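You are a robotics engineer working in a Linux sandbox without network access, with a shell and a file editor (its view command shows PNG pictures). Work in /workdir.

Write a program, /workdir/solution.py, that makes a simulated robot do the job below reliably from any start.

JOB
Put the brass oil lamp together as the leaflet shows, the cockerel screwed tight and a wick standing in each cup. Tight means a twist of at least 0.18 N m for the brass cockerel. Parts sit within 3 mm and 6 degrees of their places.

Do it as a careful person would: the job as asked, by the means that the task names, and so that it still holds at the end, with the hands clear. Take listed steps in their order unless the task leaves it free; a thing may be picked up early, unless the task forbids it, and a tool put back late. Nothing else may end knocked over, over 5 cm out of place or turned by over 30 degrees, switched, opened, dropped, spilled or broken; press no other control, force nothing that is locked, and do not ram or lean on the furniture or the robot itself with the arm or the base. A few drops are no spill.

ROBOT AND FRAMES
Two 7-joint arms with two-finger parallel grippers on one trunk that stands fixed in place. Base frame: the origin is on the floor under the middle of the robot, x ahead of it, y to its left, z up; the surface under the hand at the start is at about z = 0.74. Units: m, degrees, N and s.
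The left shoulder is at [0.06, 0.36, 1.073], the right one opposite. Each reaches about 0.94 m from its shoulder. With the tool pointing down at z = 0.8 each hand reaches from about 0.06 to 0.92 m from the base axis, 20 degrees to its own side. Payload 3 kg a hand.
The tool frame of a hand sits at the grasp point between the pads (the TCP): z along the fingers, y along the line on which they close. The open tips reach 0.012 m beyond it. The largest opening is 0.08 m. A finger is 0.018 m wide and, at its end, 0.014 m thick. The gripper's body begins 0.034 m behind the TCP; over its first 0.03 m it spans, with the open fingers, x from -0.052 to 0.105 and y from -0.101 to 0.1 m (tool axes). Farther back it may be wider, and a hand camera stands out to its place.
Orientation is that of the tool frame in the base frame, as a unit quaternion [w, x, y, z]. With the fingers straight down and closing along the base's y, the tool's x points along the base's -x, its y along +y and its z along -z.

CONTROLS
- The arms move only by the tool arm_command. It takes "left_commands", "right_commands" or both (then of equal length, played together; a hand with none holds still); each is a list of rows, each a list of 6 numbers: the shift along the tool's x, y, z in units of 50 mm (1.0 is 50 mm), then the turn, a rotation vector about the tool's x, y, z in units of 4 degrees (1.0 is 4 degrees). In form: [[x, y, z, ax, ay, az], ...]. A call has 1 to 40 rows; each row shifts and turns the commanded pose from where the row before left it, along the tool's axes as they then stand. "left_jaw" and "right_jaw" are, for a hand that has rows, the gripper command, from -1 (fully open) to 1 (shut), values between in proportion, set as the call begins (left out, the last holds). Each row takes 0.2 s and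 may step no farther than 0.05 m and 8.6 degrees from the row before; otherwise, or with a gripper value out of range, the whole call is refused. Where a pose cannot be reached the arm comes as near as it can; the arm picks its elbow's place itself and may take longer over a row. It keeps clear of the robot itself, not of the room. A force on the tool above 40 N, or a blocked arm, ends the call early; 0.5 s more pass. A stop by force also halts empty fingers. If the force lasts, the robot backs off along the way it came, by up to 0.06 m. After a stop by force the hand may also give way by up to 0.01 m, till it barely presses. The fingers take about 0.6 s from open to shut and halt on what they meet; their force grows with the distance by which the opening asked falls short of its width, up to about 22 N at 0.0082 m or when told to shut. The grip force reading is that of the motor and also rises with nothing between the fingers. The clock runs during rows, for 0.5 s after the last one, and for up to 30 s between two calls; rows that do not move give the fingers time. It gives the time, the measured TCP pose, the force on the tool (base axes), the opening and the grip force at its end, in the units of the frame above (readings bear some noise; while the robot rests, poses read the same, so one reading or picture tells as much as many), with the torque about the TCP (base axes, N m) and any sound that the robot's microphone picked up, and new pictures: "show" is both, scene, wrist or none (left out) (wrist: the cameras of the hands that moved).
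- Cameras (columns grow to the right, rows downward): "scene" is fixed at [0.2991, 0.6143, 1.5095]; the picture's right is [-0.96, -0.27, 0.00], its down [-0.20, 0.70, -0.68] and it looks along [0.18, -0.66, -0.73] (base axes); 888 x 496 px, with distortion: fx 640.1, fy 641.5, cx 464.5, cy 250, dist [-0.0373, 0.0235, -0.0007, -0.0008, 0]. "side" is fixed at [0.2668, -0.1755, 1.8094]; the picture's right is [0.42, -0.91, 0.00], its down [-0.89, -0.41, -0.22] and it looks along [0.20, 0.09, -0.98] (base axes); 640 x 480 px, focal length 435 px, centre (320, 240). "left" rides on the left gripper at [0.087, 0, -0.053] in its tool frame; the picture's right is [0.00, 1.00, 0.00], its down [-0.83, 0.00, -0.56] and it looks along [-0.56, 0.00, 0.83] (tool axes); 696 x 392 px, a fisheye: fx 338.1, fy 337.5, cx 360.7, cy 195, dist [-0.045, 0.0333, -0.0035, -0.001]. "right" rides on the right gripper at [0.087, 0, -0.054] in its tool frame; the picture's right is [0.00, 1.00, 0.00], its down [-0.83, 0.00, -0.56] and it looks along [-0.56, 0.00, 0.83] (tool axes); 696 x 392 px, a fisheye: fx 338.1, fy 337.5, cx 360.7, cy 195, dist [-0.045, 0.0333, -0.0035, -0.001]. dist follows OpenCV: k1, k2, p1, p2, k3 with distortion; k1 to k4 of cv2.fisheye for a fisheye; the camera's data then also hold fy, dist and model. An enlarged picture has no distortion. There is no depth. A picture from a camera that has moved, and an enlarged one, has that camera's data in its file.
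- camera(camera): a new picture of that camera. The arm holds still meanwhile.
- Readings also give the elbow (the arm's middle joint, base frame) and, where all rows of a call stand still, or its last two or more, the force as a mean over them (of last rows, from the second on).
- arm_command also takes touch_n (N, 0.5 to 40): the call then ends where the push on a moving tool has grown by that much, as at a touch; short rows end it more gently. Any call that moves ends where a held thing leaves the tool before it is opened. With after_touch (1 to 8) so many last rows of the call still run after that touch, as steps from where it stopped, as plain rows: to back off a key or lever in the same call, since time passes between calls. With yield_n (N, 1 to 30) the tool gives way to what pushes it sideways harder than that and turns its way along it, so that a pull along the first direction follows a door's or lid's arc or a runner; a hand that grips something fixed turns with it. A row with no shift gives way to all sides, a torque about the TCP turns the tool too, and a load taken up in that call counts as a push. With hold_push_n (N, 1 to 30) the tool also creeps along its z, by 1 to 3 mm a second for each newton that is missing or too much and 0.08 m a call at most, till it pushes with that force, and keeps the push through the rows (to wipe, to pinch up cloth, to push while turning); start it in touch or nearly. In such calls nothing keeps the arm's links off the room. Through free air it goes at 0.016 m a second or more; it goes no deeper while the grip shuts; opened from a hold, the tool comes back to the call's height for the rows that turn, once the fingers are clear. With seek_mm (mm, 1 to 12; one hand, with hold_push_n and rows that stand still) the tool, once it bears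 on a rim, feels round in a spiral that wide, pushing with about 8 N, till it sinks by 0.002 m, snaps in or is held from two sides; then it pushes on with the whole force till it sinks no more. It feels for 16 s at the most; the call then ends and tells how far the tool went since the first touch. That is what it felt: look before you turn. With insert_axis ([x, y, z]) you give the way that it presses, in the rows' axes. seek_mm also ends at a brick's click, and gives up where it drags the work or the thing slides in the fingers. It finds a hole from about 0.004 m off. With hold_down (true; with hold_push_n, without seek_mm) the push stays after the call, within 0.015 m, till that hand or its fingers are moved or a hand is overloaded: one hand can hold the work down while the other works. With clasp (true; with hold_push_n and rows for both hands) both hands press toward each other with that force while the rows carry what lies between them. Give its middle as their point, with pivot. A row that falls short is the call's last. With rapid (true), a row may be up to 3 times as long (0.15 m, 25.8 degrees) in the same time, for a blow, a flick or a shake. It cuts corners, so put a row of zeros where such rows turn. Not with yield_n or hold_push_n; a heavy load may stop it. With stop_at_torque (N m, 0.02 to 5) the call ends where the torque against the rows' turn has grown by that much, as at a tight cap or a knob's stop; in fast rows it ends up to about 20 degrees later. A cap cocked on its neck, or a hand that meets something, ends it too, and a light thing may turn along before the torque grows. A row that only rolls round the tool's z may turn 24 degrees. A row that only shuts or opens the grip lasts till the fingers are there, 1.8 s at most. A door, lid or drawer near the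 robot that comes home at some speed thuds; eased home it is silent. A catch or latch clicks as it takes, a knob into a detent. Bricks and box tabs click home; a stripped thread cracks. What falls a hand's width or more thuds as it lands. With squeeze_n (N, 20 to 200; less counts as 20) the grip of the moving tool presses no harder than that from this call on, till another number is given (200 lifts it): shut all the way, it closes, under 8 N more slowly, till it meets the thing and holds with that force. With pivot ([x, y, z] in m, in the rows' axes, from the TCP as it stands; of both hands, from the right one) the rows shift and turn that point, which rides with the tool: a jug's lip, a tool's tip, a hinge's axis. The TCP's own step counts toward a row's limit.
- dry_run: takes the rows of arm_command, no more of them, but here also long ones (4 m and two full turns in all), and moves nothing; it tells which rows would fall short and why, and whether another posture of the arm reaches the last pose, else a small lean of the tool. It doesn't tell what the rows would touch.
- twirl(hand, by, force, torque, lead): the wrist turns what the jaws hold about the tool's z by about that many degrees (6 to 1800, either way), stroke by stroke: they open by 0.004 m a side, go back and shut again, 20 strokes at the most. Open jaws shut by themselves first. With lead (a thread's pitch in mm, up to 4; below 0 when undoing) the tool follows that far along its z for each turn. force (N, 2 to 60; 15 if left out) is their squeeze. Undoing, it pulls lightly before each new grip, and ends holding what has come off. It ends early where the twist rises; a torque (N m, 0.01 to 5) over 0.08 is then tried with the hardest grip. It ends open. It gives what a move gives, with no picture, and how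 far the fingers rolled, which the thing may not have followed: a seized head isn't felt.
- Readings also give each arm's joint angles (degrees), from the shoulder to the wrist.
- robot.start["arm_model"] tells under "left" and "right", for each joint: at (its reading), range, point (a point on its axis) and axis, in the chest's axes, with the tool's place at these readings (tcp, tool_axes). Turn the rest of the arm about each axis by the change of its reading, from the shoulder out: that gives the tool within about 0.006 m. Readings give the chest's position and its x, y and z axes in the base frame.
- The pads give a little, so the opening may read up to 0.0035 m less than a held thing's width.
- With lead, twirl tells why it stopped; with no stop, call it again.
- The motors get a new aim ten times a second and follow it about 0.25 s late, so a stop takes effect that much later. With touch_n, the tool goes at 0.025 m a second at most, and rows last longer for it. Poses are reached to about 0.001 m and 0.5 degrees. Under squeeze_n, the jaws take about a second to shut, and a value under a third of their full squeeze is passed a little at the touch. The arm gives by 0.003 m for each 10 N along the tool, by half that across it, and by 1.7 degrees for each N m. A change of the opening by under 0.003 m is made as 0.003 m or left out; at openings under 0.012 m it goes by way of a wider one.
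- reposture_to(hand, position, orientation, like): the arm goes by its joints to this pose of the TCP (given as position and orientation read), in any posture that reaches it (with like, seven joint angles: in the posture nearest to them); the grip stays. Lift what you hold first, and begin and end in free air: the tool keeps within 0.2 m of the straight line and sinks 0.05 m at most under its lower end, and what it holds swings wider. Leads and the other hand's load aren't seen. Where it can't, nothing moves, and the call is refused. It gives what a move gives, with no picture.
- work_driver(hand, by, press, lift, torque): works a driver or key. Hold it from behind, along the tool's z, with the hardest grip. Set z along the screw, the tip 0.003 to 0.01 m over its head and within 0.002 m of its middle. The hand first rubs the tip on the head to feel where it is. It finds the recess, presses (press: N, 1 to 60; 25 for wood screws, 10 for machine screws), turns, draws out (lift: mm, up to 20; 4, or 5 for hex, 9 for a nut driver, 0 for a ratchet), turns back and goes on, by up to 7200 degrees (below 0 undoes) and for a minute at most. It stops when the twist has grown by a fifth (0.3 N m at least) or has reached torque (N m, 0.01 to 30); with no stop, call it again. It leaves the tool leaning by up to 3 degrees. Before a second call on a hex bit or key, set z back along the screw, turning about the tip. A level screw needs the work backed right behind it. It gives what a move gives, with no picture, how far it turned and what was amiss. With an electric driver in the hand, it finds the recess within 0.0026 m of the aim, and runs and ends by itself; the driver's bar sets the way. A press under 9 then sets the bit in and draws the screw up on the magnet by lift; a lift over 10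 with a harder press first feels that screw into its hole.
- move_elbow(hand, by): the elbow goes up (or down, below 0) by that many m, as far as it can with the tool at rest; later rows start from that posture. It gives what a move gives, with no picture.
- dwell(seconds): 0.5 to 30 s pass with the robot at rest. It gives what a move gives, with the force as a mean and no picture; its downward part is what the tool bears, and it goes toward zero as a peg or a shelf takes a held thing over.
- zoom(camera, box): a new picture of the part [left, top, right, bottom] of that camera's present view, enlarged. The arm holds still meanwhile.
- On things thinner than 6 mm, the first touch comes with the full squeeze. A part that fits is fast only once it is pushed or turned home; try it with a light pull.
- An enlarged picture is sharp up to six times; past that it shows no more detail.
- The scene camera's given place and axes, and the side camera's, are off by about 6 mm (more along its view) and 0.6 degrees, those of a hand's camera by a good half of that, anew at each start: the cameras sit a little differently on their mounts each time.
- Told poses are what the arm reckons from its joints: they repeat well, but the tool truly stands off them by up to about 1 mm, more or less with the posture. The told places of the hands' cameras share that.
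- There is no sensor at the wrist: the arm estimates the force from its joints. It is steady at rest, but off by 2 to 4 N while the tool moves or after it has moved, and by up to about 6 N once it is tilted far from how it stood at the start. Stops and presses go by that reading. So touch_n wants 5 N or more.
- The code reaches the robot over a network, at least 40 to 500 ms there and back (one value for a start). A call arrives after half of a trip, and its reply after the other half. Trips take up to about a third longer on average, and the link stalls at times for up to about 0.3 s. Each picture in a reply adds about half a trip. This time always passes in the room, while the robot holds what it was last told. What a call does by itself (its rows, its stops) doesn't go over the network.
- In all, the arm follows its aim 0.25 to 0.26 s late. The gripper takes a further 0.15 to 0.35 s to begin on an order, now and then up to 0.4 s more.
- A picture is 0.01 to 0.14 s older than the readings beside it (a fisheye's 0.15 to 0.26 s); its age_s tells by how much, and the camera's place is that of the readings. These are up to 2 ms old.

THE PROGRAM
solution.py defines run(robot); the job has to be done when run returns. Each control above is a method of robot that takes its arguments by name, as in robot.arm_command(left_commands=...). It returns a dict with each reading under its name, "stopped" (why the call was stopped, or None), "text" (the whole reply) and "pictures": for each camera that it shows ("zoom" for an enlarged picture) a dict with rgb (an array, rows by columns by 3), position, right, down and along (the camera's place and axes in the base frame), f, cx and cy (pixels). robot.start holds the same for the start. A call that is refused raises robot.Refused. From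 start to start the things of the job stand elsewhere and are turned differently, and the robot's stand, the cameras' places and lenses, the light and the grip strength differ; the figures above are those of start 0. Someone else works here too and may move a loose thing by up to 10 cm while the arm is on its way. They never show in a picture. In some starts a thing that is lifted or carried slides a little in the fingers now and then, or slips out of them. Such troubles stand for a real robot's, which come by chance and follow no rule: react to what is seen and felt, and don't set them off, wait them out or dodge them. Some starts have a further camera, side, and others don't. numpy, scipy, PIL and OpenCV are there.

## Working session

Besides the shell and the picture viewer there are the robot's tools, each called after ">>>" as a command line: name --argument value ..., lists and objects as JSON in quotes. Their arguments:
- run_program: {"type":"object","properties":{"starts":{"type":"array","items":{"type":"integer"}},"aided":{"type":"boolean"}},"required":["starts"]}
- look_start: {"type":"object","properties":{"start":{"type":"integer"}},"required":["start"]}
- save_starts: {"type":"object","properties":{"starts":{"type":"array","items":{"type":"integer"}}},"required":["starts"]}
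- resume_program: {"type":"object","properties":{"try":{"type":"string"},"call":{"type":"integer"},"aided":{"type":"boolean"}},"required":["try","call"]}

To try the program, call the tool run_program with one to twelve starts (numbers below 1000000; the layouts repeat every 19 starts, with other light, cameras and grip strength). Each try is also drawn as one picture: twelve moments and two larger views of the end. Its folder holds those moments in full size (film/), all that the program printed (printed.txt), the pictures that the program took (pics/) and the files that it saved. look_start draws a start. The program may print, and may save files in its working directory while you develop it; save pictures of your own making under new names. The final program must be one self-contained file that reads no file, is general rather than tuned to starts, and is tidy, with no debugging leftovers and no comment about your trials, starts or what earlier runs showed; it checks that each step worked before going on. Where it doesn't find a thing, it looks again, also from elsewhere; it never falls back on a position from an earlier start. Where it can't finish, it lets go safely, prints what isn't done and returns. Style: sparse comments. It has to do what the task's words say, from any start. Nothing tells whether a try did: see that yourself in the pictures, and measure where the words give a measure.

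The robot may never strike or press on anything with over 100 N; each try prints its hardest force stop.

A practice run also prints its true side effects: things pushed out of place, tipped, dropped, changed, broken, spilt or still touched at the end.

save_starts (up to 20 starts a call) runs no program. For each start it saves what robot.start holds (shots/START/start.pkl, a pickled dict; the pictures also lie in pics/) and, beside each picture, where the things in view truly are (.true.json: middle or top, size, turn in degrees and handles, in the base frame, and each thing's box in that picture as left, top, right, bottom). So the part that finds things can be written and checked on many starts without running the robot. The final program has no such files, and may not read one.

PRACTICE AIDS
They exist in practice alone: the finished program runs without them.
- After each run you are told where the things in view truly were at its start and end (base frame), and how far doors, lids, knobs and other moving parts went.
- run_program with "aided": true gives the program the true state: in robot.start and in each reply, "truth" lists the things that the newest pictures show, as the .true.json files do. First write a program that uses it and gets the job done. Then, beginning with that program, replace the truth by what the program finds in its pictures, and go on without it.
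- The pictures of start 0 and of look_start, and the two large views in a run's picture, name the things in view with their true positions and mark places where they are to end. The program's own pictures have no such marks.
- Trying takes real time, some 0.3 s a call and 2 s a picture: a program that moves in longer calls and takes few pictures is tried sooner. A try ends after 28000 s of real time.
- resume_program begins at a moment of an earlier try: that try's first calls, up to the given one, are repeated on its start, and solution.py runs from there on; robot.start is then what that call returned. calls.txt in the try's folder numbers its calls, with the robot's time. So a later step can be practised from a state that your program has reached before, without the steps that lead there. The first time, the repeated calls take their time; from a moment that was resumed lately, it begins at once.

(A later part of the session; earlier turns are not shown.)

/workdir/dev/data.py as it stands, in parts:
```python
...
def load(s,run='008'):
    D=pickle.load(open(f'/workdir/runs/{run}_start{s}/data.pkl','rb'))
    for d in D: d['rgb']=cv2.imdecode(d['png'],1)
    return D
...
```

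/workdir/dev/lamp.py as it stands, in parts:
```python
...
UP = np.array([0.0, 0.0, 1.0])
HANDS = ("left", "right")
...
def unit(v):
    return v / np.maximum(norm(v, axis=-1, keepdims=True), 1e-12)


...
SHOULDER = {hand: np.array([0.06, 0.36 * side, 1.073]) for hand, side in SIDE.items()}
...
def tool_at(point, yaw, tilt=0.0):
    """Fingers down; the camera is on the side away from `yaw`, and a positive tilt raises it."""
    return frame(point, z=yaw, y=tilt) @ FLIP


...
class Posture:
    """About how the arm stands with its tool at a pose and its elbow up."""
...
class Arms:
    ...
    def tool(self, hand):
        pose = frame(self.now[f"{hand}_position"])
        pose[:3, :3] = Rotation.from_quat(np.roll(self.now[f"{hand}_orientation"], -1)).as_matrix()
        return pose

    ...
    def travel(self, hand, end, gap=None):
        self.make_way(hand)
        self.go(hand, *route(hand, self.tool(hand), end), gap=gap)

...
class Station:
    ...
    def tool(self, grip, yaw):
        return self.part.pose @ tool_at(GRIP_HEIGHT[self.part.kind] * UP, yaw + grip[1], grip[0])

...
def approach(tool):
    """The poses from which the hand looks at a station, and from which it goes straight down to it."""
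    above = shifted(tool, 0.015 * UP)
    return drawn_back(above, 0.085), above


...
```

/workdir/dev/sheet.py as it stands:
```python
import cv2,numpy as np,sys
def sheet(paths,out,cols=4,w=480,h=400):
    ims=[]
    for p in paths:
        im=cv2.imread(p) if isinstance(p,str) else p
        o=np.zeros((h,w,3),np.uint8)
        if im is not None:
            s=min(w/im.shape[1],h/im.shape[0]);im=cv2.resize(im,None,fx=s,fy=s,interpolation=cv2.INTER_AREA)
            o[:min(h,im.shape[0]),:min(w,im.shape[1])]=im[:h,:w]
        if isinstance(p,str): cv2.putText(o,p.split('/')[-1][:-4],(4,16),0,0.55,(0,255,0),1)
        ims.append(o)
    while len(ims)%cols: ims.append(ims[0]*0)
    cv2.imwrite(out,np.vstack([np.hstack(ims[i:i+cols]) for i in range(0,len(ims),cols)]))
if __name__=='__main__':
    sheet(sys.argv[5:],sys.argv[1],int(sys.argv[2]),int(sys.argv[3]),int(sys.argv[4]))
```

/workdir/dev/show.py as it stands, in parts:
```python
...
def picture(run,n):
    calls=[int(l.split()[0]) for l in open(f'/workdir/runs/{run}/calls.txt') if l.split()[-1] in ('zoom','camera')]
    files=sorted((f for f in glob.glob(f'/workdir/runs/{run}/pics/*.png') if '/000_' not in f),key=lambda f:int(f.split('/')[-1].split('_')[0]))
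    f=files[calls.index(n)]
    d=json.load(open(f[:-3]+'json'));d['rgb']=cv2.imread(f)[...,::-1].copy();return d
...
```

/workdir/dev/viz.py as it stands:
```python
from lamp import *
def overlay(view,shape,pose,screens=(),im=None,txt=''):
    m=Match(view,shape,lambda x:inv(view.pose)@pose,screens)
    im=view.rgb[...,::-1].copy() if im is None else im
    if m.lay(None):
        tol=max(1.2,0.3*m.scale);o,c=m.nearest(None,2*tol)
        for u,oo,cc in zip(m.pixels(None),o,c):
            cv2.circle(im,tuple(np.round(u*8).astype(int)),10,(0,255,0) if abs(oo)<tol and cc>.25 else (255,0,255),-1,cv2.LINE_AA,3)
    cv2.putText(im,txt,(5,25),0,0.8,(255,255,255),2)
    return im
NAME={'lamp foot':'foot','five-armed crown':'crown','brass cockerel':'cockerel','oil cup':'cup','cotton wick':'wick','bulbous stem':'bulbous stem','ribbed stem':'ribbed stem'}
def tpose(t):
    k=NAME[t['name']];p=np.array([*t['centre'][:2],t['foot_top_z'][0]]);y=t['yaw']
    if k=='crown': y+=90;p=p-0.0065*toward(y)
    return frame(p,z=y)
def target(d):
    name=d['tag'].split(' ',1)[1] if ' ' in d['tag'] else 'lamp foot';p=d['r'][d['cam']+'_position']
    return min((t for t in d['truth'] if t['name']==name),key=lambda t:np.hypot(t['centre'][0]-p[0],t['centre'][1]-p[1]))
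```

```bash
cd /workdir; grep -h "seek_mm\|touch_n" runs/011_start*/log.txt runs/010_start*/log.txt | sed "s/'insert_axis[^}]*//; s/the force on the tool.*//" | cut -c1-170; grep -h "grasp" runs/011_start*/log.txt | awk '{print $(NF-1)}' | uniq -c | head -0; for s in 1 3 4 5 7 13 15; do grep -h "grasp" runs/011_start$s/log.txt | head -1 | cut -c1-100; done
```

```text
[79 170s]    arm left {'touch_n': 7} [0.5686, 0.0421, 0.9436] F [-0.8, 1.0, -2.2] Mz 0.22 gap 0.0277 stopped in row 2 (left hand): 
[80 178s]    arm left {'hold_push_n': 8, 'seek_mm': 4, } [0.5679, 0.0429, 0.8888] F [0.5, -2.6, -3.6] Mz 0.12 gap 0.0277 stopped in row 2 (left hand): it sank and bears a
[138 263s]    arm right {'touch_n': 7} [0.5692, 0.042, 0.9675] F [0.3, 0.4, -0.7] Mz 0.36 gap 0.0078 stopped in row 3 (right hand): 
[479 887s]    arm left {'touch_n': 7} [0.4976, 0.1019, 0.8725] F [0.1, 1.1, 0.0] Mz 0.06 gap 0.043 stopped in row 3 (left hand): 
[480 905s]    arm left {'hold_push_n': 8, 'seek_mm': 4, } [0.4942, 0.1067, 0.8677] F [0.6, -7.1, 5.5] Mz 0.1 gap 0.043   []
[608 1093s]    arm left {'touch_n': 7} [0.5703, 0.1165, 0.8895] F [-0.5, -0.1, 0.5] Mz 0.17 gap 0.0044 stopped in row 3 (left hand): 
[125 253s]    arm left {'touch_n': 7} [0.6276, -0.0457, 0.9162] F [0.1, -2.9, -2.8] Mz 0.08 gap 0.0278 stopped in row 3 (left hand): 
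[126 259s]    arm left {'hold_push_n': 8, 'seek_mm': 4, } [0.6265, -0.0449, 0.8884] F [2.8, -3.3, -2.5] Mz 0.18 gap 0.0278 stopped in row 2 (left hand): it sank and bears
[160 303s]    arm left {'touch_n': 7} [0.6268, -0.0455, 0.9668] F [-0.3, -0.6, -3.2] Mz 0.18 gap 0.0078 stopped in row 3 (left hand): 
[300 576s]    arm left {'touch_n': 7} [0.6159, 0.0215, 0.8713] F [0.4, -1.1, -0.2] Mz -0.16 gap 0.0421 stopped in row 3 (left hand): 
[301 594s]    arm left {'hold_push_n': 8, 'seek_mm': 4, } [0.6134, 0.0274, 0.8664] F [3.9, -8.8, 5.0] Mz 0.1 gap 0.0421   []
[98 175s]    arm left {'touch_n': 7} [0.4381, -0.0336, 0.9068] F [-1.3, -1.0, 1.6] Mz 0.12 gap 0.0263 stopped in row 4 (left hand): 
[271 494s]    arm right {'touch_n': 7} [0.5021, -0.0495, 0.8665] F [-1.1, 0.8, -0.4] Mz -0.06 gap 0.0425 stopped in row 3 (right hand): 
[341 592s]    arm right {'touch_n': 7} [0.4433, -0.1014, 0.8897] F [0.3, 1.4, 0.3] Mz -0.01 gap 0.0047 stopped in row 3 (right hand): 
[64 97s]    arm left {'touch_n': 7} [0.4507, -0.0333, 0.7987] F [-0.9, 0.7, -2.2] Mz 0.2 gap 0.0266 stopped in row 3 (left hand): 
[80 118s]    arm left {'touch_n': 7} [0.5697, 0.0976, 0.9157] F [-5.9, 1.2, 1.3] Mz 0.18 gap 0.0275 stopped in row 4 (left hand): 
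[81 122s]    arm left {'hold_push_n': 8, 'seek_mm': 4, } [0.5695, 0.0973, 0.8879] F [-0.5, 1.4, -1.2] Mz 0.13 gap 0.0275 stopped in row 2 (left hand): it sank and bears a
[115 167s]    arm left {'touch_n': 7} [0.5695, 0.0986, 0.9483] F [-0.8, -0.2, -2.5] Mz 0.05 gap 0.0251 stopped in row 2 (left hand): 
[116 171s]    arm left {'hold_push_n': 8, 'seek_mm': 4, } [0.5693, 0.098, 0.9066] F [-1.7, 0.4, 1.8] Mz 0.15 gap 0.0251 stopped in row 2 (left hand): it sank and bears ag
[227 410s]    arm right {'touch_n': 7} [0.5267, 0.0504, 0.8722] F [-1.0, 0.5, -1.8] Mz 0.03 gap 0.043 stopped in row 3 (right hand): 
[228 428s]    arm right {'hold_push_n': 8, 'seek_mm': 4, } [0.5237, 0.0454, 0.8674] F [10.2, 0.0, 8.1] Mz 0.09 gap 0.043   []
[268 480s]    arm left {'touch_n': 7} [0.5683, 0.1622, 0.8721] F [-1.4, 0.2, -1.8] Mz 0.22 gap 0.0429 stopped in row 3 (left hand): 
[269 487s]    arm left {'hold_push_n': 8, 'seek_mm': 4, } [0.5672, 0.1621, 0.8674] F [0.0, 0.2, -2.5] Mz 0.08 gap 0.0429 stopped in row 2 (left hand): it sank and bears a
[375 646s]    arm left {'touch_n': 7} [0.5683, 0.1634, 0.8888] F [-2.0, 0.6, -1.6] Mz 0.13 gap 0.0046 stopped in row 3 (left hand): 
[96 186s]    arm left {'touch_n': 7} [0.5238, -0.0051, 0.9669] F [0.6, -1.8, -1.1] Mz 0.15 gap 0.0079 stopped in row 3 (left hand): 
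[203 475s]    arm right {'touch_n': 7} [0.59, -0.0043, 0.8707] F [0.9, 0.8, 1.0] Mz 0.18 gap 0.0435 stopped in row 3 (right hand): 
[204 486s]    arm right {'hold_push_n': 8, 'seek_mm': 4, } [0.5905, -0.0055, 0.8641] F [0.2, 1.1, 0.5] Mz 0.01 gap 0.0435 stopped in row 2 (right hand): it sank and bears
[213 494s]    arm left {'touch_n': 7} [0.6118, 0.0491, 0.8699] F [-0.2, 0.0, 1.3] Mz 0.2 gap 0.0421 stopped in row 3 (left hand): 
[214 512s]    arm left {'hold_push_n': 8, 'seek_mm': 4, } [0.6116, 0.0515, 0.8697] F [-3.0, -0.6, 9.8] Mz 0.15 gap 0.0421   []
[232 542s]    arm right {'touch_n': 7} [0.66, -0.0101, 0.87] F [-1.7, 0.9, -2.4] Mz -0.06 gap 0.0421 stopped in row 3 (right hand): 
[233 548s]    arm right {'hold_push_n': 8, 'seek_mm': 4, } [0.6589, -0.011, 0.8698] F [-2.6, -0.1, 1.1] Mz -0.23 gap 0.0421 stopped in row 2 (right hand): it sank and bea
[39 102s]    grasp -> gap 0.0276 off(0.1 -0.6 -0.3) grip 43.2 0.1s
[58 118s]    grasp -> gap 0.0277 off(-0.3 0.2 0.3) grip 22.2 0.1s
[39 100s]    grasp -> gap 0.0262 off(-0.6 -0.5 0.3) grip 34.2 0.1s
[59 88s]    grasp -> gap 0.027 off(-0.4 0.1 0.3) grip 36.8 0.1s
[39 96s]    grasp -> gap 0.0265 off(-0.2 -0.1 0.2) grip 33.7 0.1s
[81 167s]    grasp -> gap 0.0262 off(0.0 -0.9 0.3) grip 41.0 0.1s
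[39 83s]    grasp -> gap 0.0272 off(0.2 0.4 -0.3) grip 22.5 0.1s
```

```bash
cd /workdir; cat dev/show.py; python3 dev/show.py 011_start15 54 59; ls runs/011_start15/pics | head -80 | tr '\n' ' '; cat runs/011_start7/printed.txt | head
```

```text
"""show.py run call[:idx] ... -> dev/a.jpg overlay of best fit at that call"""
import sys,pickle,json,glob
sys.path.insert(0,'/workdir/dev')
from viz import *
from sheet import sheet
PIECES=list({id(p): p for v in SHAPES.values() for p, _ in v}.values())
def picture(run,n):
    calls=[int(l.split()[0]) for l in open(f'/workdir/runs/{run}/calls.txt') if l.split()[-1] in ('zoom','camera')]
    files=sorted((f for f in glob.glob(f'/workdir/runs/{run}/pics/*.png') if '/000_' not in f),key=lambda f:int(f.split('/')[-1].split('_')[0]))
    f=files[calls.index(n)]
    d=json.load(open(f[:-3]+'json'));d['rgb']=cv2.imread(f)[...,::-1].copy();return d
def fits(run): return pickle.load(open(f'/workdir/runs/{run}/fits.pkl','rb'))
def unpack(run,F):
    n,kind,score,pose,pose0,mount,scr,shape=F[:8]
    return View(picture(run,n),mount),[(PIECES[i],T) for i,T in shape],pose,[(PIECES[i],T) for i,T in scr if i is not None]
if __name__=='__main__':
    ims=[];run=None
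    for a in sys.argv[1:]:
        if 'start' in a: run=a;FF=fits(run);continue
        n,*k=a.split(':');C=[F for F in FF if F[0]==int(n) and (not k or F[1].startswith(k[0]))]
        if not C: ims.append(picture(run,int(n))['rgb'][...,::-1].copy());continue
        F=max(C,key=lambda F:F[2]);ims.append(overlay(*unpack(run,F),txt=f'{n} {F[1]} {F[2]:.2f}'))
    sheet(ims,'/workdir/dev/a.jpg',min(len(ims),3),520,520)
000_left.json 000_left.png 000_right.json 000_right.png 000_scene.json 000_scene.png 000_side.json 000_side.png 002_left.json 002_left.png 003_right.json 003_right.png 006_left.json 006_left.png 007_right.json 007_right.png 009_left.json 009_left.png 010_right.json 010_right.png 013_left.json 013_left.png 014_right.json 014_right.png 018_zoom.json 018_zoom.png 020_zoom.json 020_zoom.png 023_zoom.json 023_zoom.png 025_zoom.json 025_zoom.png 029_zoom.json 029_zoom.png 032_zoom.json 032_zoom.png 034_zoom.json 034_zoom.png 037_zoom.json 037_zoom.png 043_zoom.json 043_zoom.png 046_zoom.json 046_zoom.png 052_zoom.json 052_zoom.png 053_zoom.json 053_zoom.png 059_zoom.json 059_zoom.png 064_zoom.json 064_zoom.png 066_zoom.json 066_zoom.png 072_zoom.json 072_zoom.png 076_left.json 076_left.png 077_right.json 077_right.png 079_left.json 079_left.png 080_right.json 080_right.png 083_left.json 083_left.png 084_right.json 084_right.png 086_left.json 086_left.png 088_right.json 088_right.png 093_left.json 093_left.png 094_right.json 094_right.png 096_left.json 096_left.png 097_right.json 097_right.png Looking again: stopped in row 4 (left hand): the held thing left the tool; the commanded pose is now the measured one.
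Looking again: the bulbous stem has slipped out.
Looking again: no bulbous stem is in sight.
Looking again: no bulbous stem is in sight.
^^^^^^^^^^^^^^^^^^^^^^^^^^^^
SystemError: too many setbacks

FAILED 198 calls 394.4 s
```

View /workdir/dev/a.jpg

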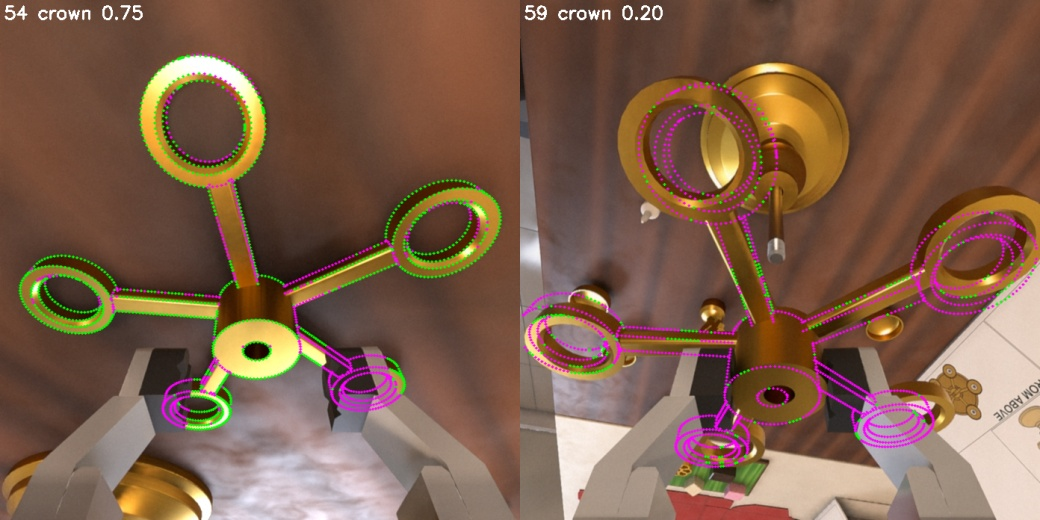

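```bash
cd /workdir; ls -la --time-style=full-iso runs/011_start1/solution.py runs/011_start*/log.txt solution.py | awk '{print $7,$9}'; sed -n 240,262p runs/011_start1/log.txt | cut -c1-200; echo; sed -n 1,8p runs/011_start9/log.txt | cut -c1-330; echo; sed -n 1,8p runs/011_start13/log.txt | cut -c1-330
```

```text
10:50:13.367062305 runs/011_start1/log.txt
10:28:28.083388108 runs/011_start1/solution.py
10:41:37.147084359 runs/011_start13/log.txt
10:33:09.879106030 runs/011_start15/log.txt
10:40:12.443087978 runs/011_start3/log.txt
10:43:25.927079712 runs/011_start4/log.txt
10:42:16.087082695 runs/011_start5/log.txt
10:36:01.395098703 runs/011_start7/log.txt
10:32:50.983106837 runs/011_start9/log.txt
10:26:36.519367309 solution.py
[594 1074s]    examine -> 12 0.9 0.1s
[594 1074s]    best_way -> 0.7 0.4s
[596 1074s] take wick left ease 0.70 (0.419 0.027 0.773 y-15 t-24) -> place 11 (0.571 0.118 0.889 y-118 t-24)
[598 1078s]    fit wick s=0.98 d(0.7 2.5) turn 0.0 err(-0.8 0.0 0.0) tilt0 0.1s
[600 1079s]    still_there -> wick s=0.85 d(0.3 0.1 -0.5) 0.1s
[602 1082s]    grasp -> gap 0.0046 off(-0.2 -0.6 0.6) grip 42.8 0.1s
[605 1089s]    load wick settle (0.0 0.0 0.0) | s=0.63 d(-0.1 0.0 -0.2) sw 0.0 err(1.3 -0.0 0.0) tilt2 | s=0.72 d(1.6 -0.0 -1.4) sw 1.9 err(2.1 1.8 0.5) tilt2
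[606 1089s]    fit cup s=0.94 d(0.1 -1.7) turn 0.0 err(1.1 0.4 0.0) tilt0 0.1s
[608 1093s]    arm left {'touch_n': 7} [0.5703, 0.1165, 0.8895] F [-0.5, -0.1, 0.5] Mz 0.17 gap 0.0044 stopped in row 3 (left hand): the force on the tool changed by as much as was asked; the commande
[608 1093s]    lower -> off(-0.3 -0.4 -0.4) F [-0.5, -0.1, 0.5] gap 0.0044 0.0s
[611 1095s]    fit cup s=0.86 d(0.3 0.0) turn 0.0 err(1.4 0.5 0.0) tilt0 0.1s
[611 1095s]    fit wick s=0.99 d(-0.3 -0.8) turn 0.0 err(1.1 -0.3 0.0) tilt0 0.0s
[611 1095s]    examine -> 11 0.8 0.1s
[611 1095s]    best_way -> 0.68 0.3s
[614 1100s] take wick right ease 0.68 (0.676 -0.082 0.773 y15 t-18) -> place 13 (0.482 0.029 0.889 y26 t-18)
[616 1105s]    fit wick s=0.95 d(1.0 2.3) turn 0.0 err(-0.1 -0.7 0.0) tilt0 0.1s
[617 1106s]    arm right {} [0.6713, -0.0813, 0.812] F [1.1, 0.9, -1.5] Mz -0.03 gap 0.022 stopped in row 3 (right hand): the arm was blocked; the commanded pose is now the measured one  
[617 1106s] SETBACK stopped in row 3 (right hand): the arm was blocked; the commanded pose is now the measured one
[634 1130s]    fit lamp s=0.55 d(1.8 -2.0) turn 0.1 err(0.5 -0.1 0.0) tilt0 1.6s
[634 1130s]    find_loose -> True wic:0.88(0.610,-0.253) wic:0.86(0.676,-0.081) 0.1s
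[634 1130s]    best_way -> 0.67 0.3s
[637 1137s] take wick right ease 0.67 (0.610 -0.253 0.773 y-45 t-18) -> place 13 (0.481 0.028 0.889 y26 t-18)
[639 1141s]    fit wick s=0.99 d(0.6 2.3) turn 0.0 err(0.6 -0.3 0.0) tilt0 0.1s

[15 20s] zoom keys ['stopped', 'text', '4.28 times; it has an f, cx and cy of its own', 'truth', 'pictures']
[21 32s]    calibrate -> left (1.2 -0.4 5.2) [0.2  0.25 0.04] err(0.8 0.8 0.0) tilt0 0.8s
[30 53s] SETBACK the foot is not where it was seen
[51 90s]    calibrate -> right (5.6 0.1 5.1) [ 0.05  0.23 -0.09] err(0.5 -0.3 0.0) tilt0 0.7s
[51 90s]    find_loose -> True bul:0.93(0.665,0.157) cro:0.88(0.764,0.314) rib:0.89(0.494,0.280) coc:0.75(0.638,0.338) cup:0.95(0.511,-0.117) cup:0.90(0.473,0.156) cup:0.90(0.628,0.240) cup:0.89(0.469,0.066) cup:0.89(0.782,-0.113) wic:0.94(0.571,-0.211) wic:0.92(0.693,-0.103) wic:0.90(0.751,-0.198) wic:0.88(0.539,-0.048) wic:0.8
[51 90s]    site_at -> [0.752 0.021 0.74 ] None 0.1s
[51 90s]    site_at -> [ 0.69 -0.    0.74] None 0.2s
[51 90s]    site_at -> [0.66 0.03 0.74] None 0.3s

[15 20s] zoom keys ['stopped', 'text', '3.35 times; it has an f, cx and cy of its own', 'truth', 'pictures']
[21 32s] SETBACK the foot is not where it was seen
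[42 67s] SETBACK the foot is not where it was seen
[63 101s]    calibrate -> left (1.6 0.6 2.1) [-0.1   0.18  0.29] err(-0.9 1.0 0.0) tilt0 0.7s
[72 121s]    calibrate -> right (-1.2 -1.5 -1.2) [-0.38 -0.31  0.54] err(-1.7 1.2 0.0) tilt0 0.7s
[72 121s]    find_loose -> True bul:0.92(0.502,0.114) cro:0.88(0.681,0.188) rib:0.93(0.495,0.223) coc:0.73(0.396,0.074) cup:0.91(0.624,-0.187) cup:0.90(0.767,-0.100) cup:0.90(0.484,-0.004) cup:0.90(0.475,-0.186) cup:0.89(0.404,-0.252) wic:0.91(0.467,-0.278) wic:0.90(0.436,-0.372) wic:0.89(0.562,-0.363) wic:0.89(0.636,-0.314) wic
[72 121s]    site_at -> [ 0.626 -0.045  0.74 ] None 4.3s
[72 121s]    site_at -> [ 0.63 -0.03  0.74] None 0.5s
```

```bash
cd /workdir; python3 dev/show.py 011_start13 15 17 19 21 011_start9 24 26 28 30; sed -n 14,32p runs/011_start13/calls.txt | tr '\n' ';'; sed -n 14,32p runs/011_start9/calls.txt | tr '\n' ';'
```

```text
14 19.8 s arm_command;15 19.9 s zoom;16 24.0 s arm_command;17 24.1 s zoom;18 27.8 s arm_command;19 27.9 s zoom;20 32.2 s arm_command;21 32.3 s zoom;22 37.7 s arm_command;23 37.8 s camera;24 37.9 s camera;25 40.3 s arm_command;26 40.4 s camera;27 40.5 s camera;28 42.7 s arm_command;29 42.7 s camera;30 42.8 s camera;31 46.2 s arm_command;32 46.3 s camera;14 19.7 s arm_command;15 19.8 s zoom;16 23.1 s arm_command;17 23.2 s zoom;18 27.9 s arm_command;19 28.0 s zoom;20 32.3 s arm_command;21 32.4 s zoom;22 36.5 s arm_command;23 40.4 s arm_command;24 40.5 s zoom;25 45.2 s arm_command;26 45.3 s zoom;27 49.6 s arm_command;28 49.7 s zoom;29 53.0 s arm_command;30 53.1 s zoom;31 58.6 s arm_command;32 58.6 s camera;
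```

View /workdir/dev/a.jpg

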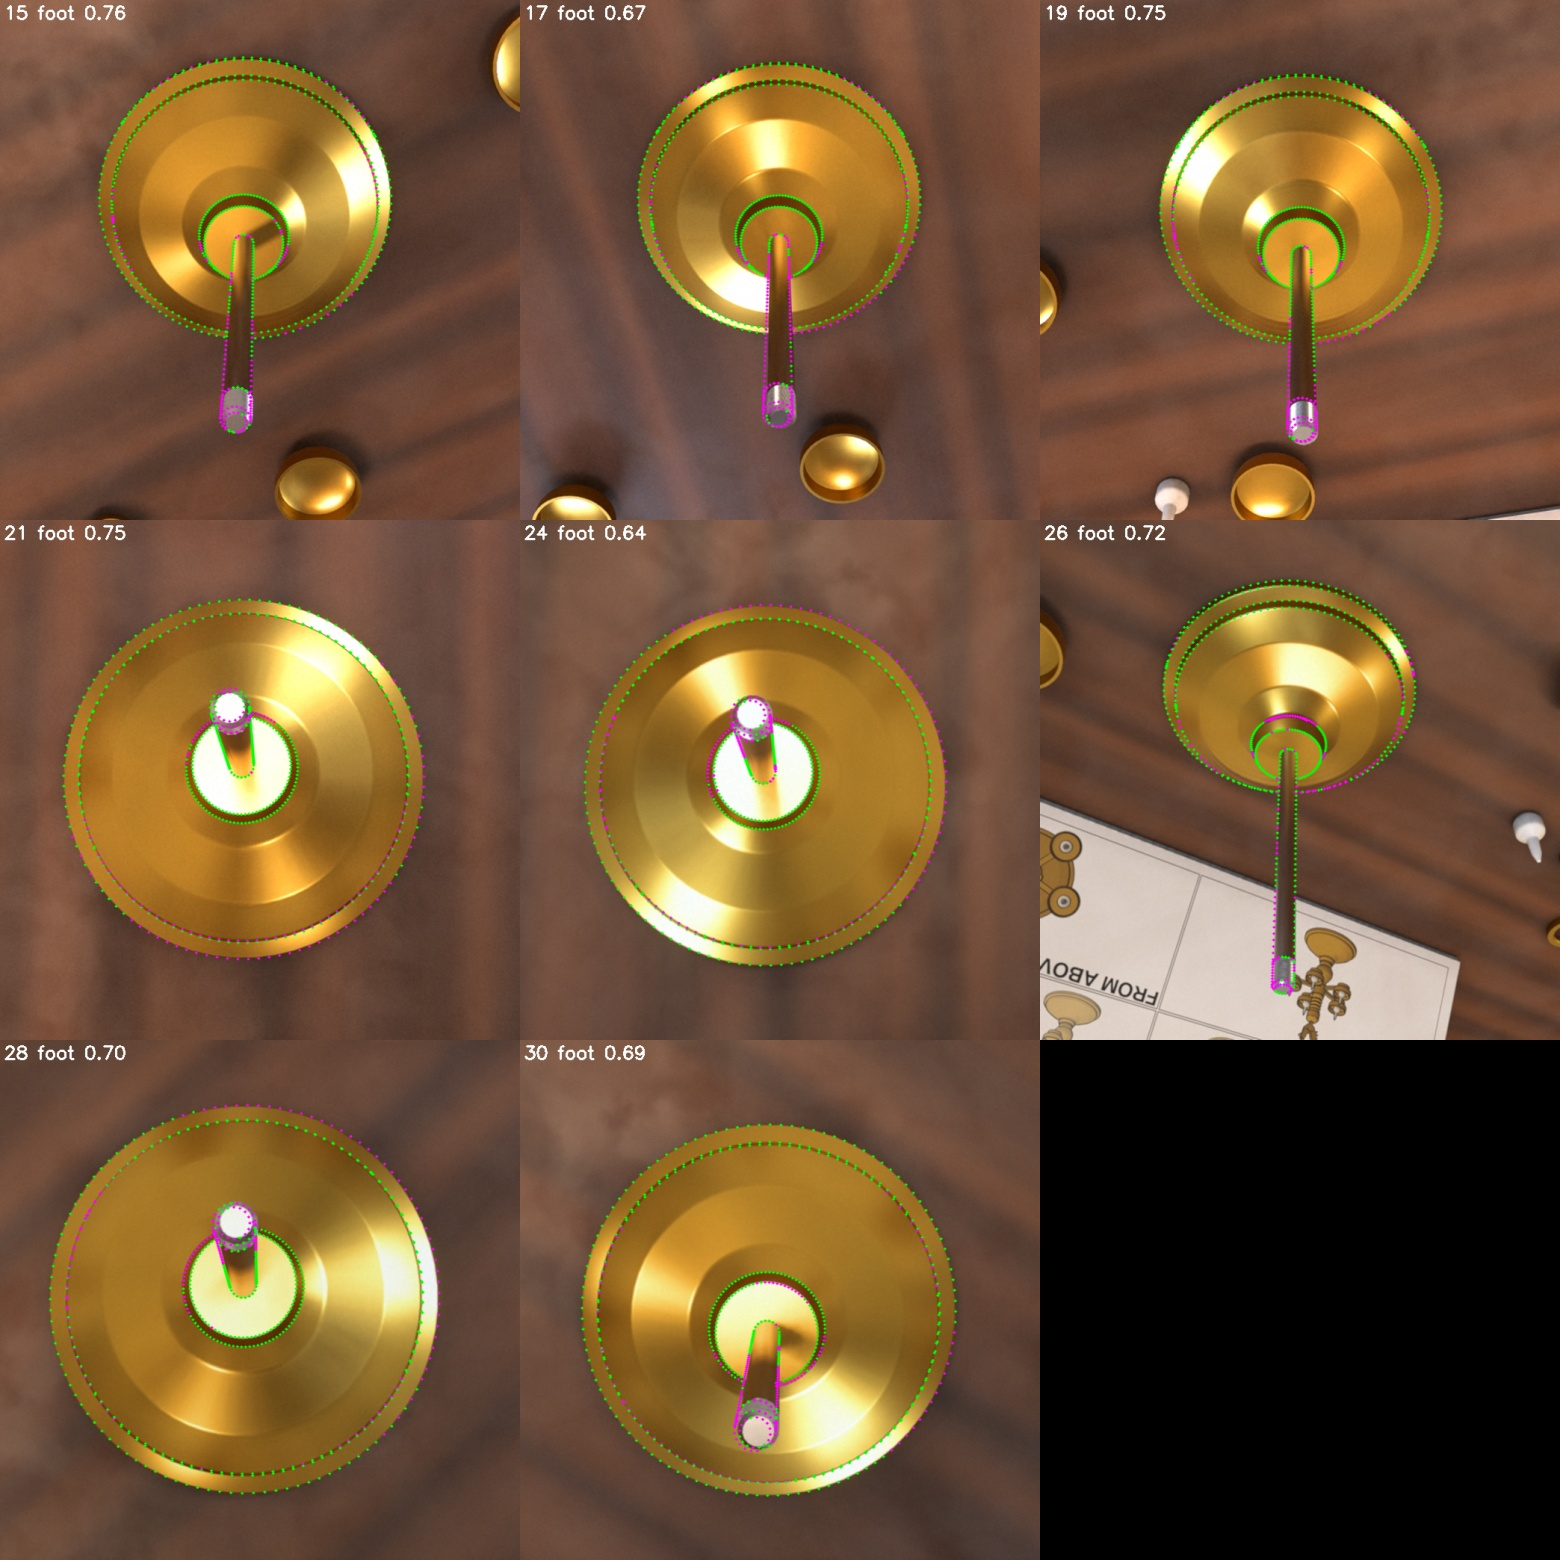

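```bash
cd /workdir; sed -n 263,275p runs/011_start1/log.txt | cut -c1-200; ls runs/011_start1/film; python3 - <<'E'
import sys; sys.path.insert(0,'dev')
from show import *
import glob
ims=[cv2.imread(sorted(glob.glob('runs/011_start1/film/*.png'))[-1]), picture('011_start1',616)['rgb'][...,::-1].copy()]
print([i.shape for i in ims])
sheet(ims,'/workdir/dev/a.jpg',2,760,520)
E
```

```text
[641 1142s]    still_there -> wick s=0.92 d(0.5 0.1 -0.5) 0.1s
[643 1145s]    grasp -> gap 0.0043 off(0.5 0.3 0.1) grip 42.8 0.1s
[646 1151s]    load wick settle (0.0 0.0 0.0) | s=0.71 d(-0.0 -0.3 -0.0) sw 0.0 err(0.6 -0.3 -0.1) tilt0 | s=0.74 d(2.5 -0.3 -1.8) sw 1.3 err(-2.0 -1.6 0.9) tilt0
[647 1151s]    fit cup s=0.91 d(0.0 -0.4) turn 0.0 err(-0.6 -0.9 0.0) tilt0 0.1s
[649 1154s]    lower -> off(0.6 -0.0 0.2) F [-1.2, -1.4, -2.7] gap 0.0043 0.0s
[652 1157s]    fit cup s=0.83 d(-0.8 -0.7) turn 0.0 err(-1.4 -1.6 0.0) tilt0 0.1s
[652 1157s]    fit wick s=0.98 d(-0.7 -0.4) turn 0.0 err(-1.0 -0.9 0.0) tilt0 0.0s
[652 1157s]    examine -> 13 0.8 0.1s
[652 1157s]    best_way -> 0.55 0.2s
[654 1157s] take wick right ease 0.55 (0.676 -0.081 0.773 y15 t-24) -> place 14 (0.549 -0.008 0.889 y-262 t-24)
[656 1161s]    fit wick s=0.97 d(0.6 1.3) turn 0.0 err(-0.3 -0.7 0.0) tilt0 0.1s
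[657 1163s]    arm right {} [0.6681, -0.0834, 0.8123] F [0.2, -0.3, -2.5] Mz -0.01 gap 0.0224 stopped in row 3 (right hand): the arm was blocked; the commanded pose is now the measured one  
[657 1163s] SETBACK stopped in row 3 (right hand): the arm was blocked; the commanded pose is now the measured one
00_0s.png
01_47s.png
02_107s.png
03_161s.png
04_203s.png
05_283s.png
06_352s.png
07_488s.png
08_616s.png
09_845s.png
10_1009s.png
11_1163s.png
[(400, 640, 3), (696, 696, 3)]
```

View /workdir/dev/a.jpg

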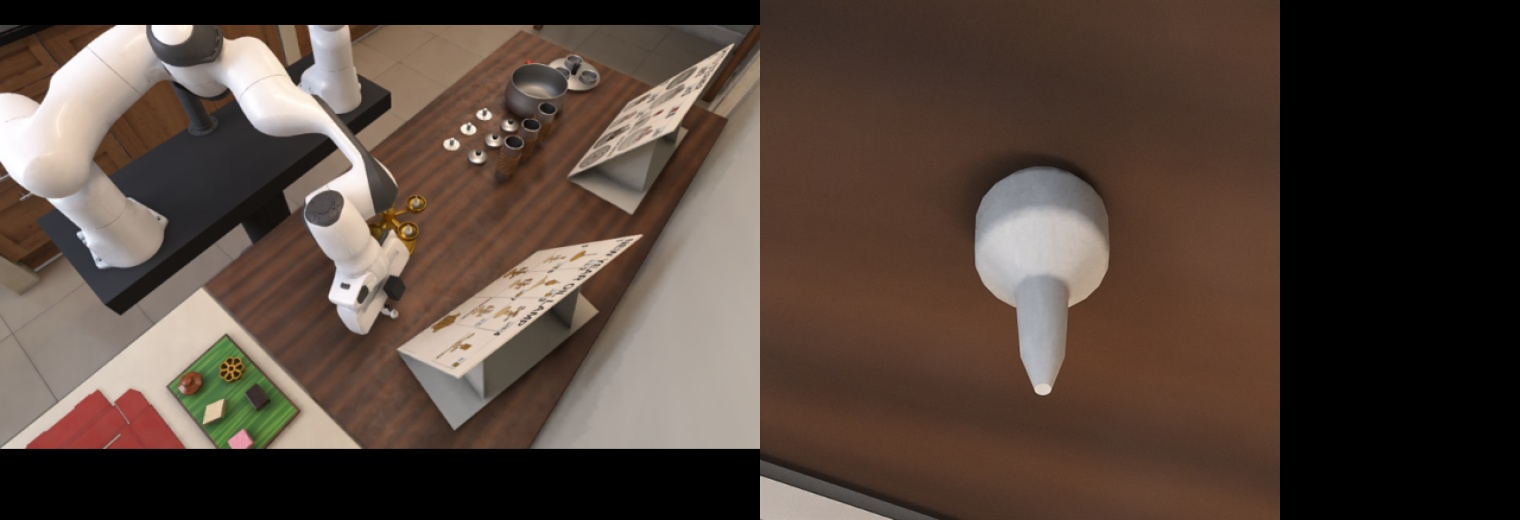

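```bash
cd /workdir; cat dev/mk.sh dev/build.sh; cp solution.py dev/solution_011.py; python3 - <<'E'
import re
P=[]
for l in open('runs/011_start1/log.txt'):
    m=re.search(r'take .* (left|right) ease \S+ \((\S+) (\S+) (\S+) y(\S+) t(\S+)\) -> place \S+ \((\S+) (\S+) (\S+) y(\S+) t(\S+)\)',l)
    if m:
        g=m.groups(); P+= [(g[0],*map(float,g[1:6])),(g[0],*map(float,g[6:]))]
print(len(P))
open('dev/exp_elbow.py','w').write('''
import pickle
P=%r
def run(robot):
    arms=Arms(robot); D=[]
    for h,x,y,z,yaw,t in P:
        T=tool_at((x,y,z),yaw,t); H=approach(T)[0]; H[2,3]=max(H[2,3],1.0)
        arms.travel(h,H)
        D.append((h,arms.tool(h),arms.now[h+'_elbow'],arms.now[h+'_joint angles']))
    for h in HANDS:
        arms.now=robot.move_elbow(hand=h,by=0.3); print(arms.now['text'][:300]); D.append((h,arms.tool(h),arms.now[h+'_elbow'],arms.now[h+'_joint angles']))
    pickle.dump((D,robot.start['arm_model']),open('elbow.pkl','wb'))
'''%P)
E
sh dev/build.sh dev/lamp.py; cat dev/lamp.py dev/exp_elbow.py > solution.py
```

```text
cd /workdir; sh dev/build.sh; cat dev/lamp.py dev/tail.py > solution.py; python3 -c "import ast;ast.parse(open('solution.py').read())"; python3 -m pyflakes dev/lamp.py 2>/dev/null
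cd /workdir; cat src/[a-z]_*.py > ${1:-dev/lamp.py}
34
```

>>> run_program --starts '[1]' --aided true

```text
start 1: the program ran to its end; ended at 167 s after 46 calls; force stops 0; side effects: none; picture: runs/012_start1/film.png
truly, at the start (base frame, m): lamp foot middle [0.568, 0.043, 0.831], turned 91.0 degrees; bulbous stem middle [0.445, 0.176, 0.768], turned 83.0 degrees; five-armed crown middle [0.615, 0.241, 0.751], turned -103.0 degrees; ribbed stem middle [0.431, 0.113, 0.761], turned -114.0 degrees; oil cup middle [0.407, -0.239, 0.751], turned -71.0 degrees; cotton wick middle [0.407, -0.119, 0.757], turned 57.0 degrees; oil cup middle [0.411, -0.048, 0.751], turned -82.0 degrees; cotton wick middle [0.386, 0.006, 0.757], turned -5.0 degrees; oil cup middle [0.694, -0.263, 0.751], turned 13.0 degrees; cotton wick middle [0.677, -0.079, 0.757], turned 78.0 degrees; oil cup middle [0.541, -0.176, 0.751], turned -23.0 degrees; cotton wick middle [0.664, 0.002, 0.757], turned 11.0 degrees; oil cup middle [0.641, -0.182, 0.751], turned 149.0 degrees; cotton wick middle [0.61, -0.25, 0.757], turned 101.0 degrees; brass cockerel middle [0.343, 0.233, 0.774], turned -19.0 degrees; fudge middle [0.591, -0.389, 0.758], turned -6.0 degrees
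truly, at the end (base frame, m): lamp foot middle [0.568, 0.043, 0.831], turned 91.0 degrees; bulbous stem middle [0.445, 0.176, 0.768], turned 83.0 degrees; five-armed crown middle [0.615, 0.241, 0.751], turned -103.0 degrees; ribbed stem middle [0.431, 0.113, 0.761], turned -114.0 degrees; oil cup middle [0.407, -0.239, 0.751], turned -71.0 degrees; cotton wick middle [0.407, -0.119, 0.757], turned 57.0 degrees; oil cup middle [0.411, -0.048, 0.751], turned -82.0 degrees; cotton wick middle [0.386, 0.006, 0.757], turned -5.0 degrees; oil cup middle [0.694, -0.263, 0.751], turned 13.0 degrees; cotton wick middle [0.677, -0.079, 0.757], turned 78.0 degrees; oil cup middle [0.541, -0.176, 0.751], turned -23.0 degrees; cotton wick middle [0.664, 0.002, 0.757], turned 11.0 degrees; oil cup middle [0.641, -0.182, 0.751], turned 149.0 degrees; cotton wick middle [0.61, -0.25, 0.757], turned 101.0 degrees; brass cockerel middle [0.343, 0.233, 0.774], turned -19.0 degrees; sieve disc middle [0.455, 0.515, 0.752], turned 90.0 degrees
time: 164.2
left_position: [0.3606, 0.4795, 1.1009]
left_orientation: [-0.004, 0.0, 1.0, -0.001]
left_ft_force: [1.0, -0.2, 0.1]
left_moment: [0.12, 0.1, 0.18]
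left_finger_gap: 0.08
left_grip_force: 0.0
left_joint angles: [-12.8, -42.8, -7.6, 152.3, -5.5, 70.7, -16.5]
left_elbow: [-0.0931, 0.336, 1.
time: 166.8
left_position: [0.3605, 0.4797, 1.1008]
left_orientation: [-0.004, 0.0, 1.0, -0.001]
left_ft_force: [0.7, -0.1, 0.0]
left_moment: [-0.04, -0.01, 0.06]
left_finger_gap: 0.08
left_grip_force: 0.2
left_joint angles: [-12.8, -42.8, -7.6, 152.3, -5.5, 70.7, -16.5]
left_elbow: [-0.0931, 0.336,
```

```bash
cd /workdir; python3 - <<'E'
import sys,pickle; sys.path.insert(0,'dev')
from lamp import *
D,model=pickle.load(open('runs/012_start1/elbow.pkl','rb'))
np.set_printoptions(precision=3,suppress=True,linewidth=200)
for h,T,e,q in D:
    p=Posture(h,T); line=unit(p.wrist-SHOULDER[h]); r=np.array(e)-SHOULDER[h]; r=r-(r@line)*line
    up=unit(UP-line[2]*line); sw=np.degrees(np.arctan2(r@np.cross(up,line),r@up))
    print(h[0],T[:3,3],'y%.0f t%.0f'%(p.yaw,np.degrees(np.arcsin(T[2,0]))),'swivel %.0f'%sw,'elbow',np.array(e),'model',p.elbow,'q',np.round(q).astype(int))
print(model['right'])
E
```

```text
l [0.444 0.174 1.   ] y-75 t0 swivel -2 elbow [0.052 0.35  1.399] model [0.087 0.347 1.315] q [ 17 -15   9 147   3  49 -51]
l [0.569 0.04  1.001] y-81 t-0 swivel 3 elbow [0.196 0.291 1.362] model [0.204 0.27  1.293] q [ 20  13  12 112  -3  54 -47]
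r [ 0.682 -0.021  1.   ] y-45 t18 swivel -8 elbow [ 0.303 -0.277  1.275] model [ 0.302 -0.254  1.234] q [14 37 14 76  9 74 68]
r [0.42  0.057 0.999] y90 t18 swivel -10 elbow [ 0.184 -0.262  1.359] model [ 0.162 -0.223  1.294] q [ 21  16  34 110 -20  73 -26]
l [0.608 0.241 1.001] y-84 t-0 swivel -0 elbow [0.175 0.333 1.377] model [0.197 0.33  1.303] q [ 15   7  -3 121   0  52 -72]
l [0.569 0.043 1.   ] y-48 t-0 swivel 2 elbow [0.191 0.286 1.363] model [0.203 0.271 1.293] q [ 26  13   6 113  -2  54 -15]
l [0.432 0.111 1.   ] y-60 t-0 swivel -2 elbow [0.069 0.343 1.399] model [0.1   0.333 1.315] q [ 26 -12   8 143   2  49 -28]
l [0.568 0.043 1.007] y-81 t0 swivel 2 elbow [0.189 0.287 1.364] model [0.202 0.271 1.295] q [ 26  12   7 112  -2  55 -48]
l [0.39  0.196 1.   ] y-90 t0 swivel -0 elbow [0.002 0.388 1.393] model [0.039 0.371 1.308] q [ 26 -26   0 156   0  50 -64]
l [0.567 0.041 1.008] y-81 t-0 swivel 1 elbow [0.188 0.286 1.364] model [0.201 0.271 1.295] q [ 27  12   5 112  -1  55 -48]
r [0.344 0.231 0.999] y160 t0 swivel -13 elbow [ 0.188 -0.203  1.329] model [ 0.151 -0.17   1.273] q [ 40  25  28  99 -14  60 -87]
r [0.569 0.044 1.059] y159 t-0 swivel -8 elbow [ 0.218 -0.273  1.345] model [ 0.215 -0.238  1.29 ] q [  19   20   22   96   -8   66 -116]
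r [ 0.402 -0.077  1.   ] y75 t-18 swivel 7 elbow [ 0.025 -0.339  1.397] model [ 0.072 -0.352  1.31 ] q [ 17 -18  22 152  32  34 -61]
r [ 0.556 -0.036  1.001] y98 t-18 swivel -2 elbow [ 0.181 -0.306  1.372] model [ 0.192 -0.289  1.297] q [ 14  10  16 120  20  45 -81]
l [ 0.415 -0.214  0.998] y-105 t-18 swivel 5 elbow [0.185 0.217 1.339] model [0.175 0.195 1.274] q [ 42  21  15 106  12  42 -57]
l [0.48  0.122 1.   ] y-46 t-18 swivel -0 elbow [0.074 0.35  1.399] model [0.098 0.34  1.311] q [ 28 -12   2 149  12  26 -27]
r [ 0.622 -0.203  1.   ] y45 t-18 swivel -1 elbow [ 0.168 -0.34   1.381] model [ 0.185 -0.331  1.3  ] q [ -2   5  17 128  14  32 -42]
r [0.631 0.042 1.   ] y170 t-18 swivel -22 elbow [ 0.315 -0.259  1.25 ] model [ 0.296 -0.216  1.223] q [  13   44   29   67   -6   85 -132]
l [ 0.566 -0.171  1.   ] y-165 t-18 swivel -2 elbow [0.272 0.166 1.228] model [0.278 0.164 1.201] q [  42   47    0   57   15   86 -125]
l [0.583 0.141 0.999] y-118 t-18 swivel -3 elbow [0.185 0.309 1.37 ] model [0.208 0.315 1.298] q [  30   10  -12  117   24   59 -114]
r [ 0.68  -0.242  1.   ] y-60 t-18 swivel -27 elbow [ 0.253 -0.417  1.33 ] model [ 0.236 -0.311  1.285] q [-37  28  59 107 -48  63 103]
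r [0.459 0.018 1.   ] y26 t-18 swivel -21 elbow [ 0.19  -0.376  1.372] model [ 0.13  -0.29   1.306] q [-46  19  91 134 -43  36  49]
r [ 0.367 -0.028  0.999] y60 t-24 swivel -40 elbow [ 0.199 -0.515  1.325] model [ 0.066 -0.354  1.307] q [-70  42 110 153 -63  34  29]
r [0.639 0.041 1.   ] y170 t-24 swivel -79 elbow [ 0.368 -0.286  1.154] model [ 0.317 -0.214  1.197] q [  -1   73   81   52  -50  105 -117]
l [ 0.396 -0.089  1.001] y-75 t-24 swivel -0 elbow [0.111 0.293 1.389] model [0.124 0.28  1.304] q [ 39   0  14 137  24  22 -42]
l [0.47 0.13 1.  ] y-46 t-24 swivel -1 elbow [0.059 0.356 1.4  ] model [0.082 0.348 1.309] q [ 27 -14   3 154  23  18 -36]
l [0.386 0.035 1.   ] y-15 t-24 swivel -15 elbow [-0.004  0.31   1.389] model [0.073 0.345 1.309] q [  6 -21  43 155   3  20  32]
l [0.587 0.15  1.   ] y-118 t-24 swivel -3 elbow [0.192 0.312 1.368] model [0.213 0.322 1.296] q [  27   11  -13  116   29   62 -119]
r [ 0.651 -0.09   0.998] y15 t-18 swivel -28 elbow [ 0.257 -0.398  1.33 ] model [ 0.217 -0.286  1.285] q [-32  29  62 114 -45  41  39]
r [0.458 0.016 1.   ] y26 t-18 swivel -11 elbow [ 0.155 -0.345  1.385] model [ 0.129 -0.291  1.306] q [-51  10  94 136 -29  31  39]
r [ 0.591 -0.234  1.001] y-45 t-18 swivel 5 elbow [ 0.137 -0.308  1.386] model [ 0.165 -0.326  1.306] q [-86  -5 102 131 -17  40  74]
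r [0.457 0.017 1.   ] y26 t-18 swivel -14 elbow [ 0.166 -0.356  1.382] model [ 0.129 -0.291  1.306] q [-48  13  92 135 -34  33  43]
r [ 0.643 -0.091  1.   ] y15 t-24 swivel -26 elbow [ 0.244 -0.399  1.34 ] model [ 0.205 -0.291  1.287] q [-35  26  63 119 -50  33  45]
r [ 0.554 -0.043  1.   ] y98 t-24 swivel -60 elbow [ 0.294 -0.507  1.247] model [ 0.19  -0.296  1.297] q [-49  56  87 120 -44  52 -41]
l [0.361 0.479 1.101] y0 t0 swivel 6 elbow [-0.093  0.336  1.36 ] model [-0.02   0.328  1.296] q [-13 -43  -8 152  -6  71 -16]
r [ 0.554 -0.042  1.   ] y98 t-24 swivel -7 elbow [ 0.188 -0.331  1.372] model [ 0.19  -0.296  1.297] q [-12  11  41 122  23  43 -86]
{'at': [6.78, -4.25, 5.76, 128.69, 0.5, 55.57, 12.24], 'range': [[-164.0, 164.0], [-99.0, 99.0], [-164.0, 164.0], [6.0, 174.0], [-164.0, 164.0], [-33.0, 179.0], [-209.0, 119.0]], 'point': [[0.06, -0.36, 0.0], [0.06, -0.36, 0.0], [0.0368, -0.3628, 0.3151], [0.1171, -0.3449, 0.3212], [0.472, -0.2672, 0.1719], [0.472, -0.2672, 0.1719], [0.5579, -0.2486, 0.0649]], 'axis': [[0.0, 0.0, 1.0], [-0.118, 0.993, 0.0], [-0.0735, -0.0087, 0.9973], [-0.2168, 0.9762, -0.0074], [0.8058, 0.1746, -0.5659], [-0.212, 0.9773, -0.0002], [-0.0005, -0.0003, -1.0]], 'slides': [False, False, False, False, False, False, False], 'tcp': [0.5578, -0.2486, -0.0351], 'tool_axes': [[-1.0, 0.0001, 0.0005], [0.0001, 1.0, -0.0003], [-0.0005, -0.0003, -1.0]]}
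```

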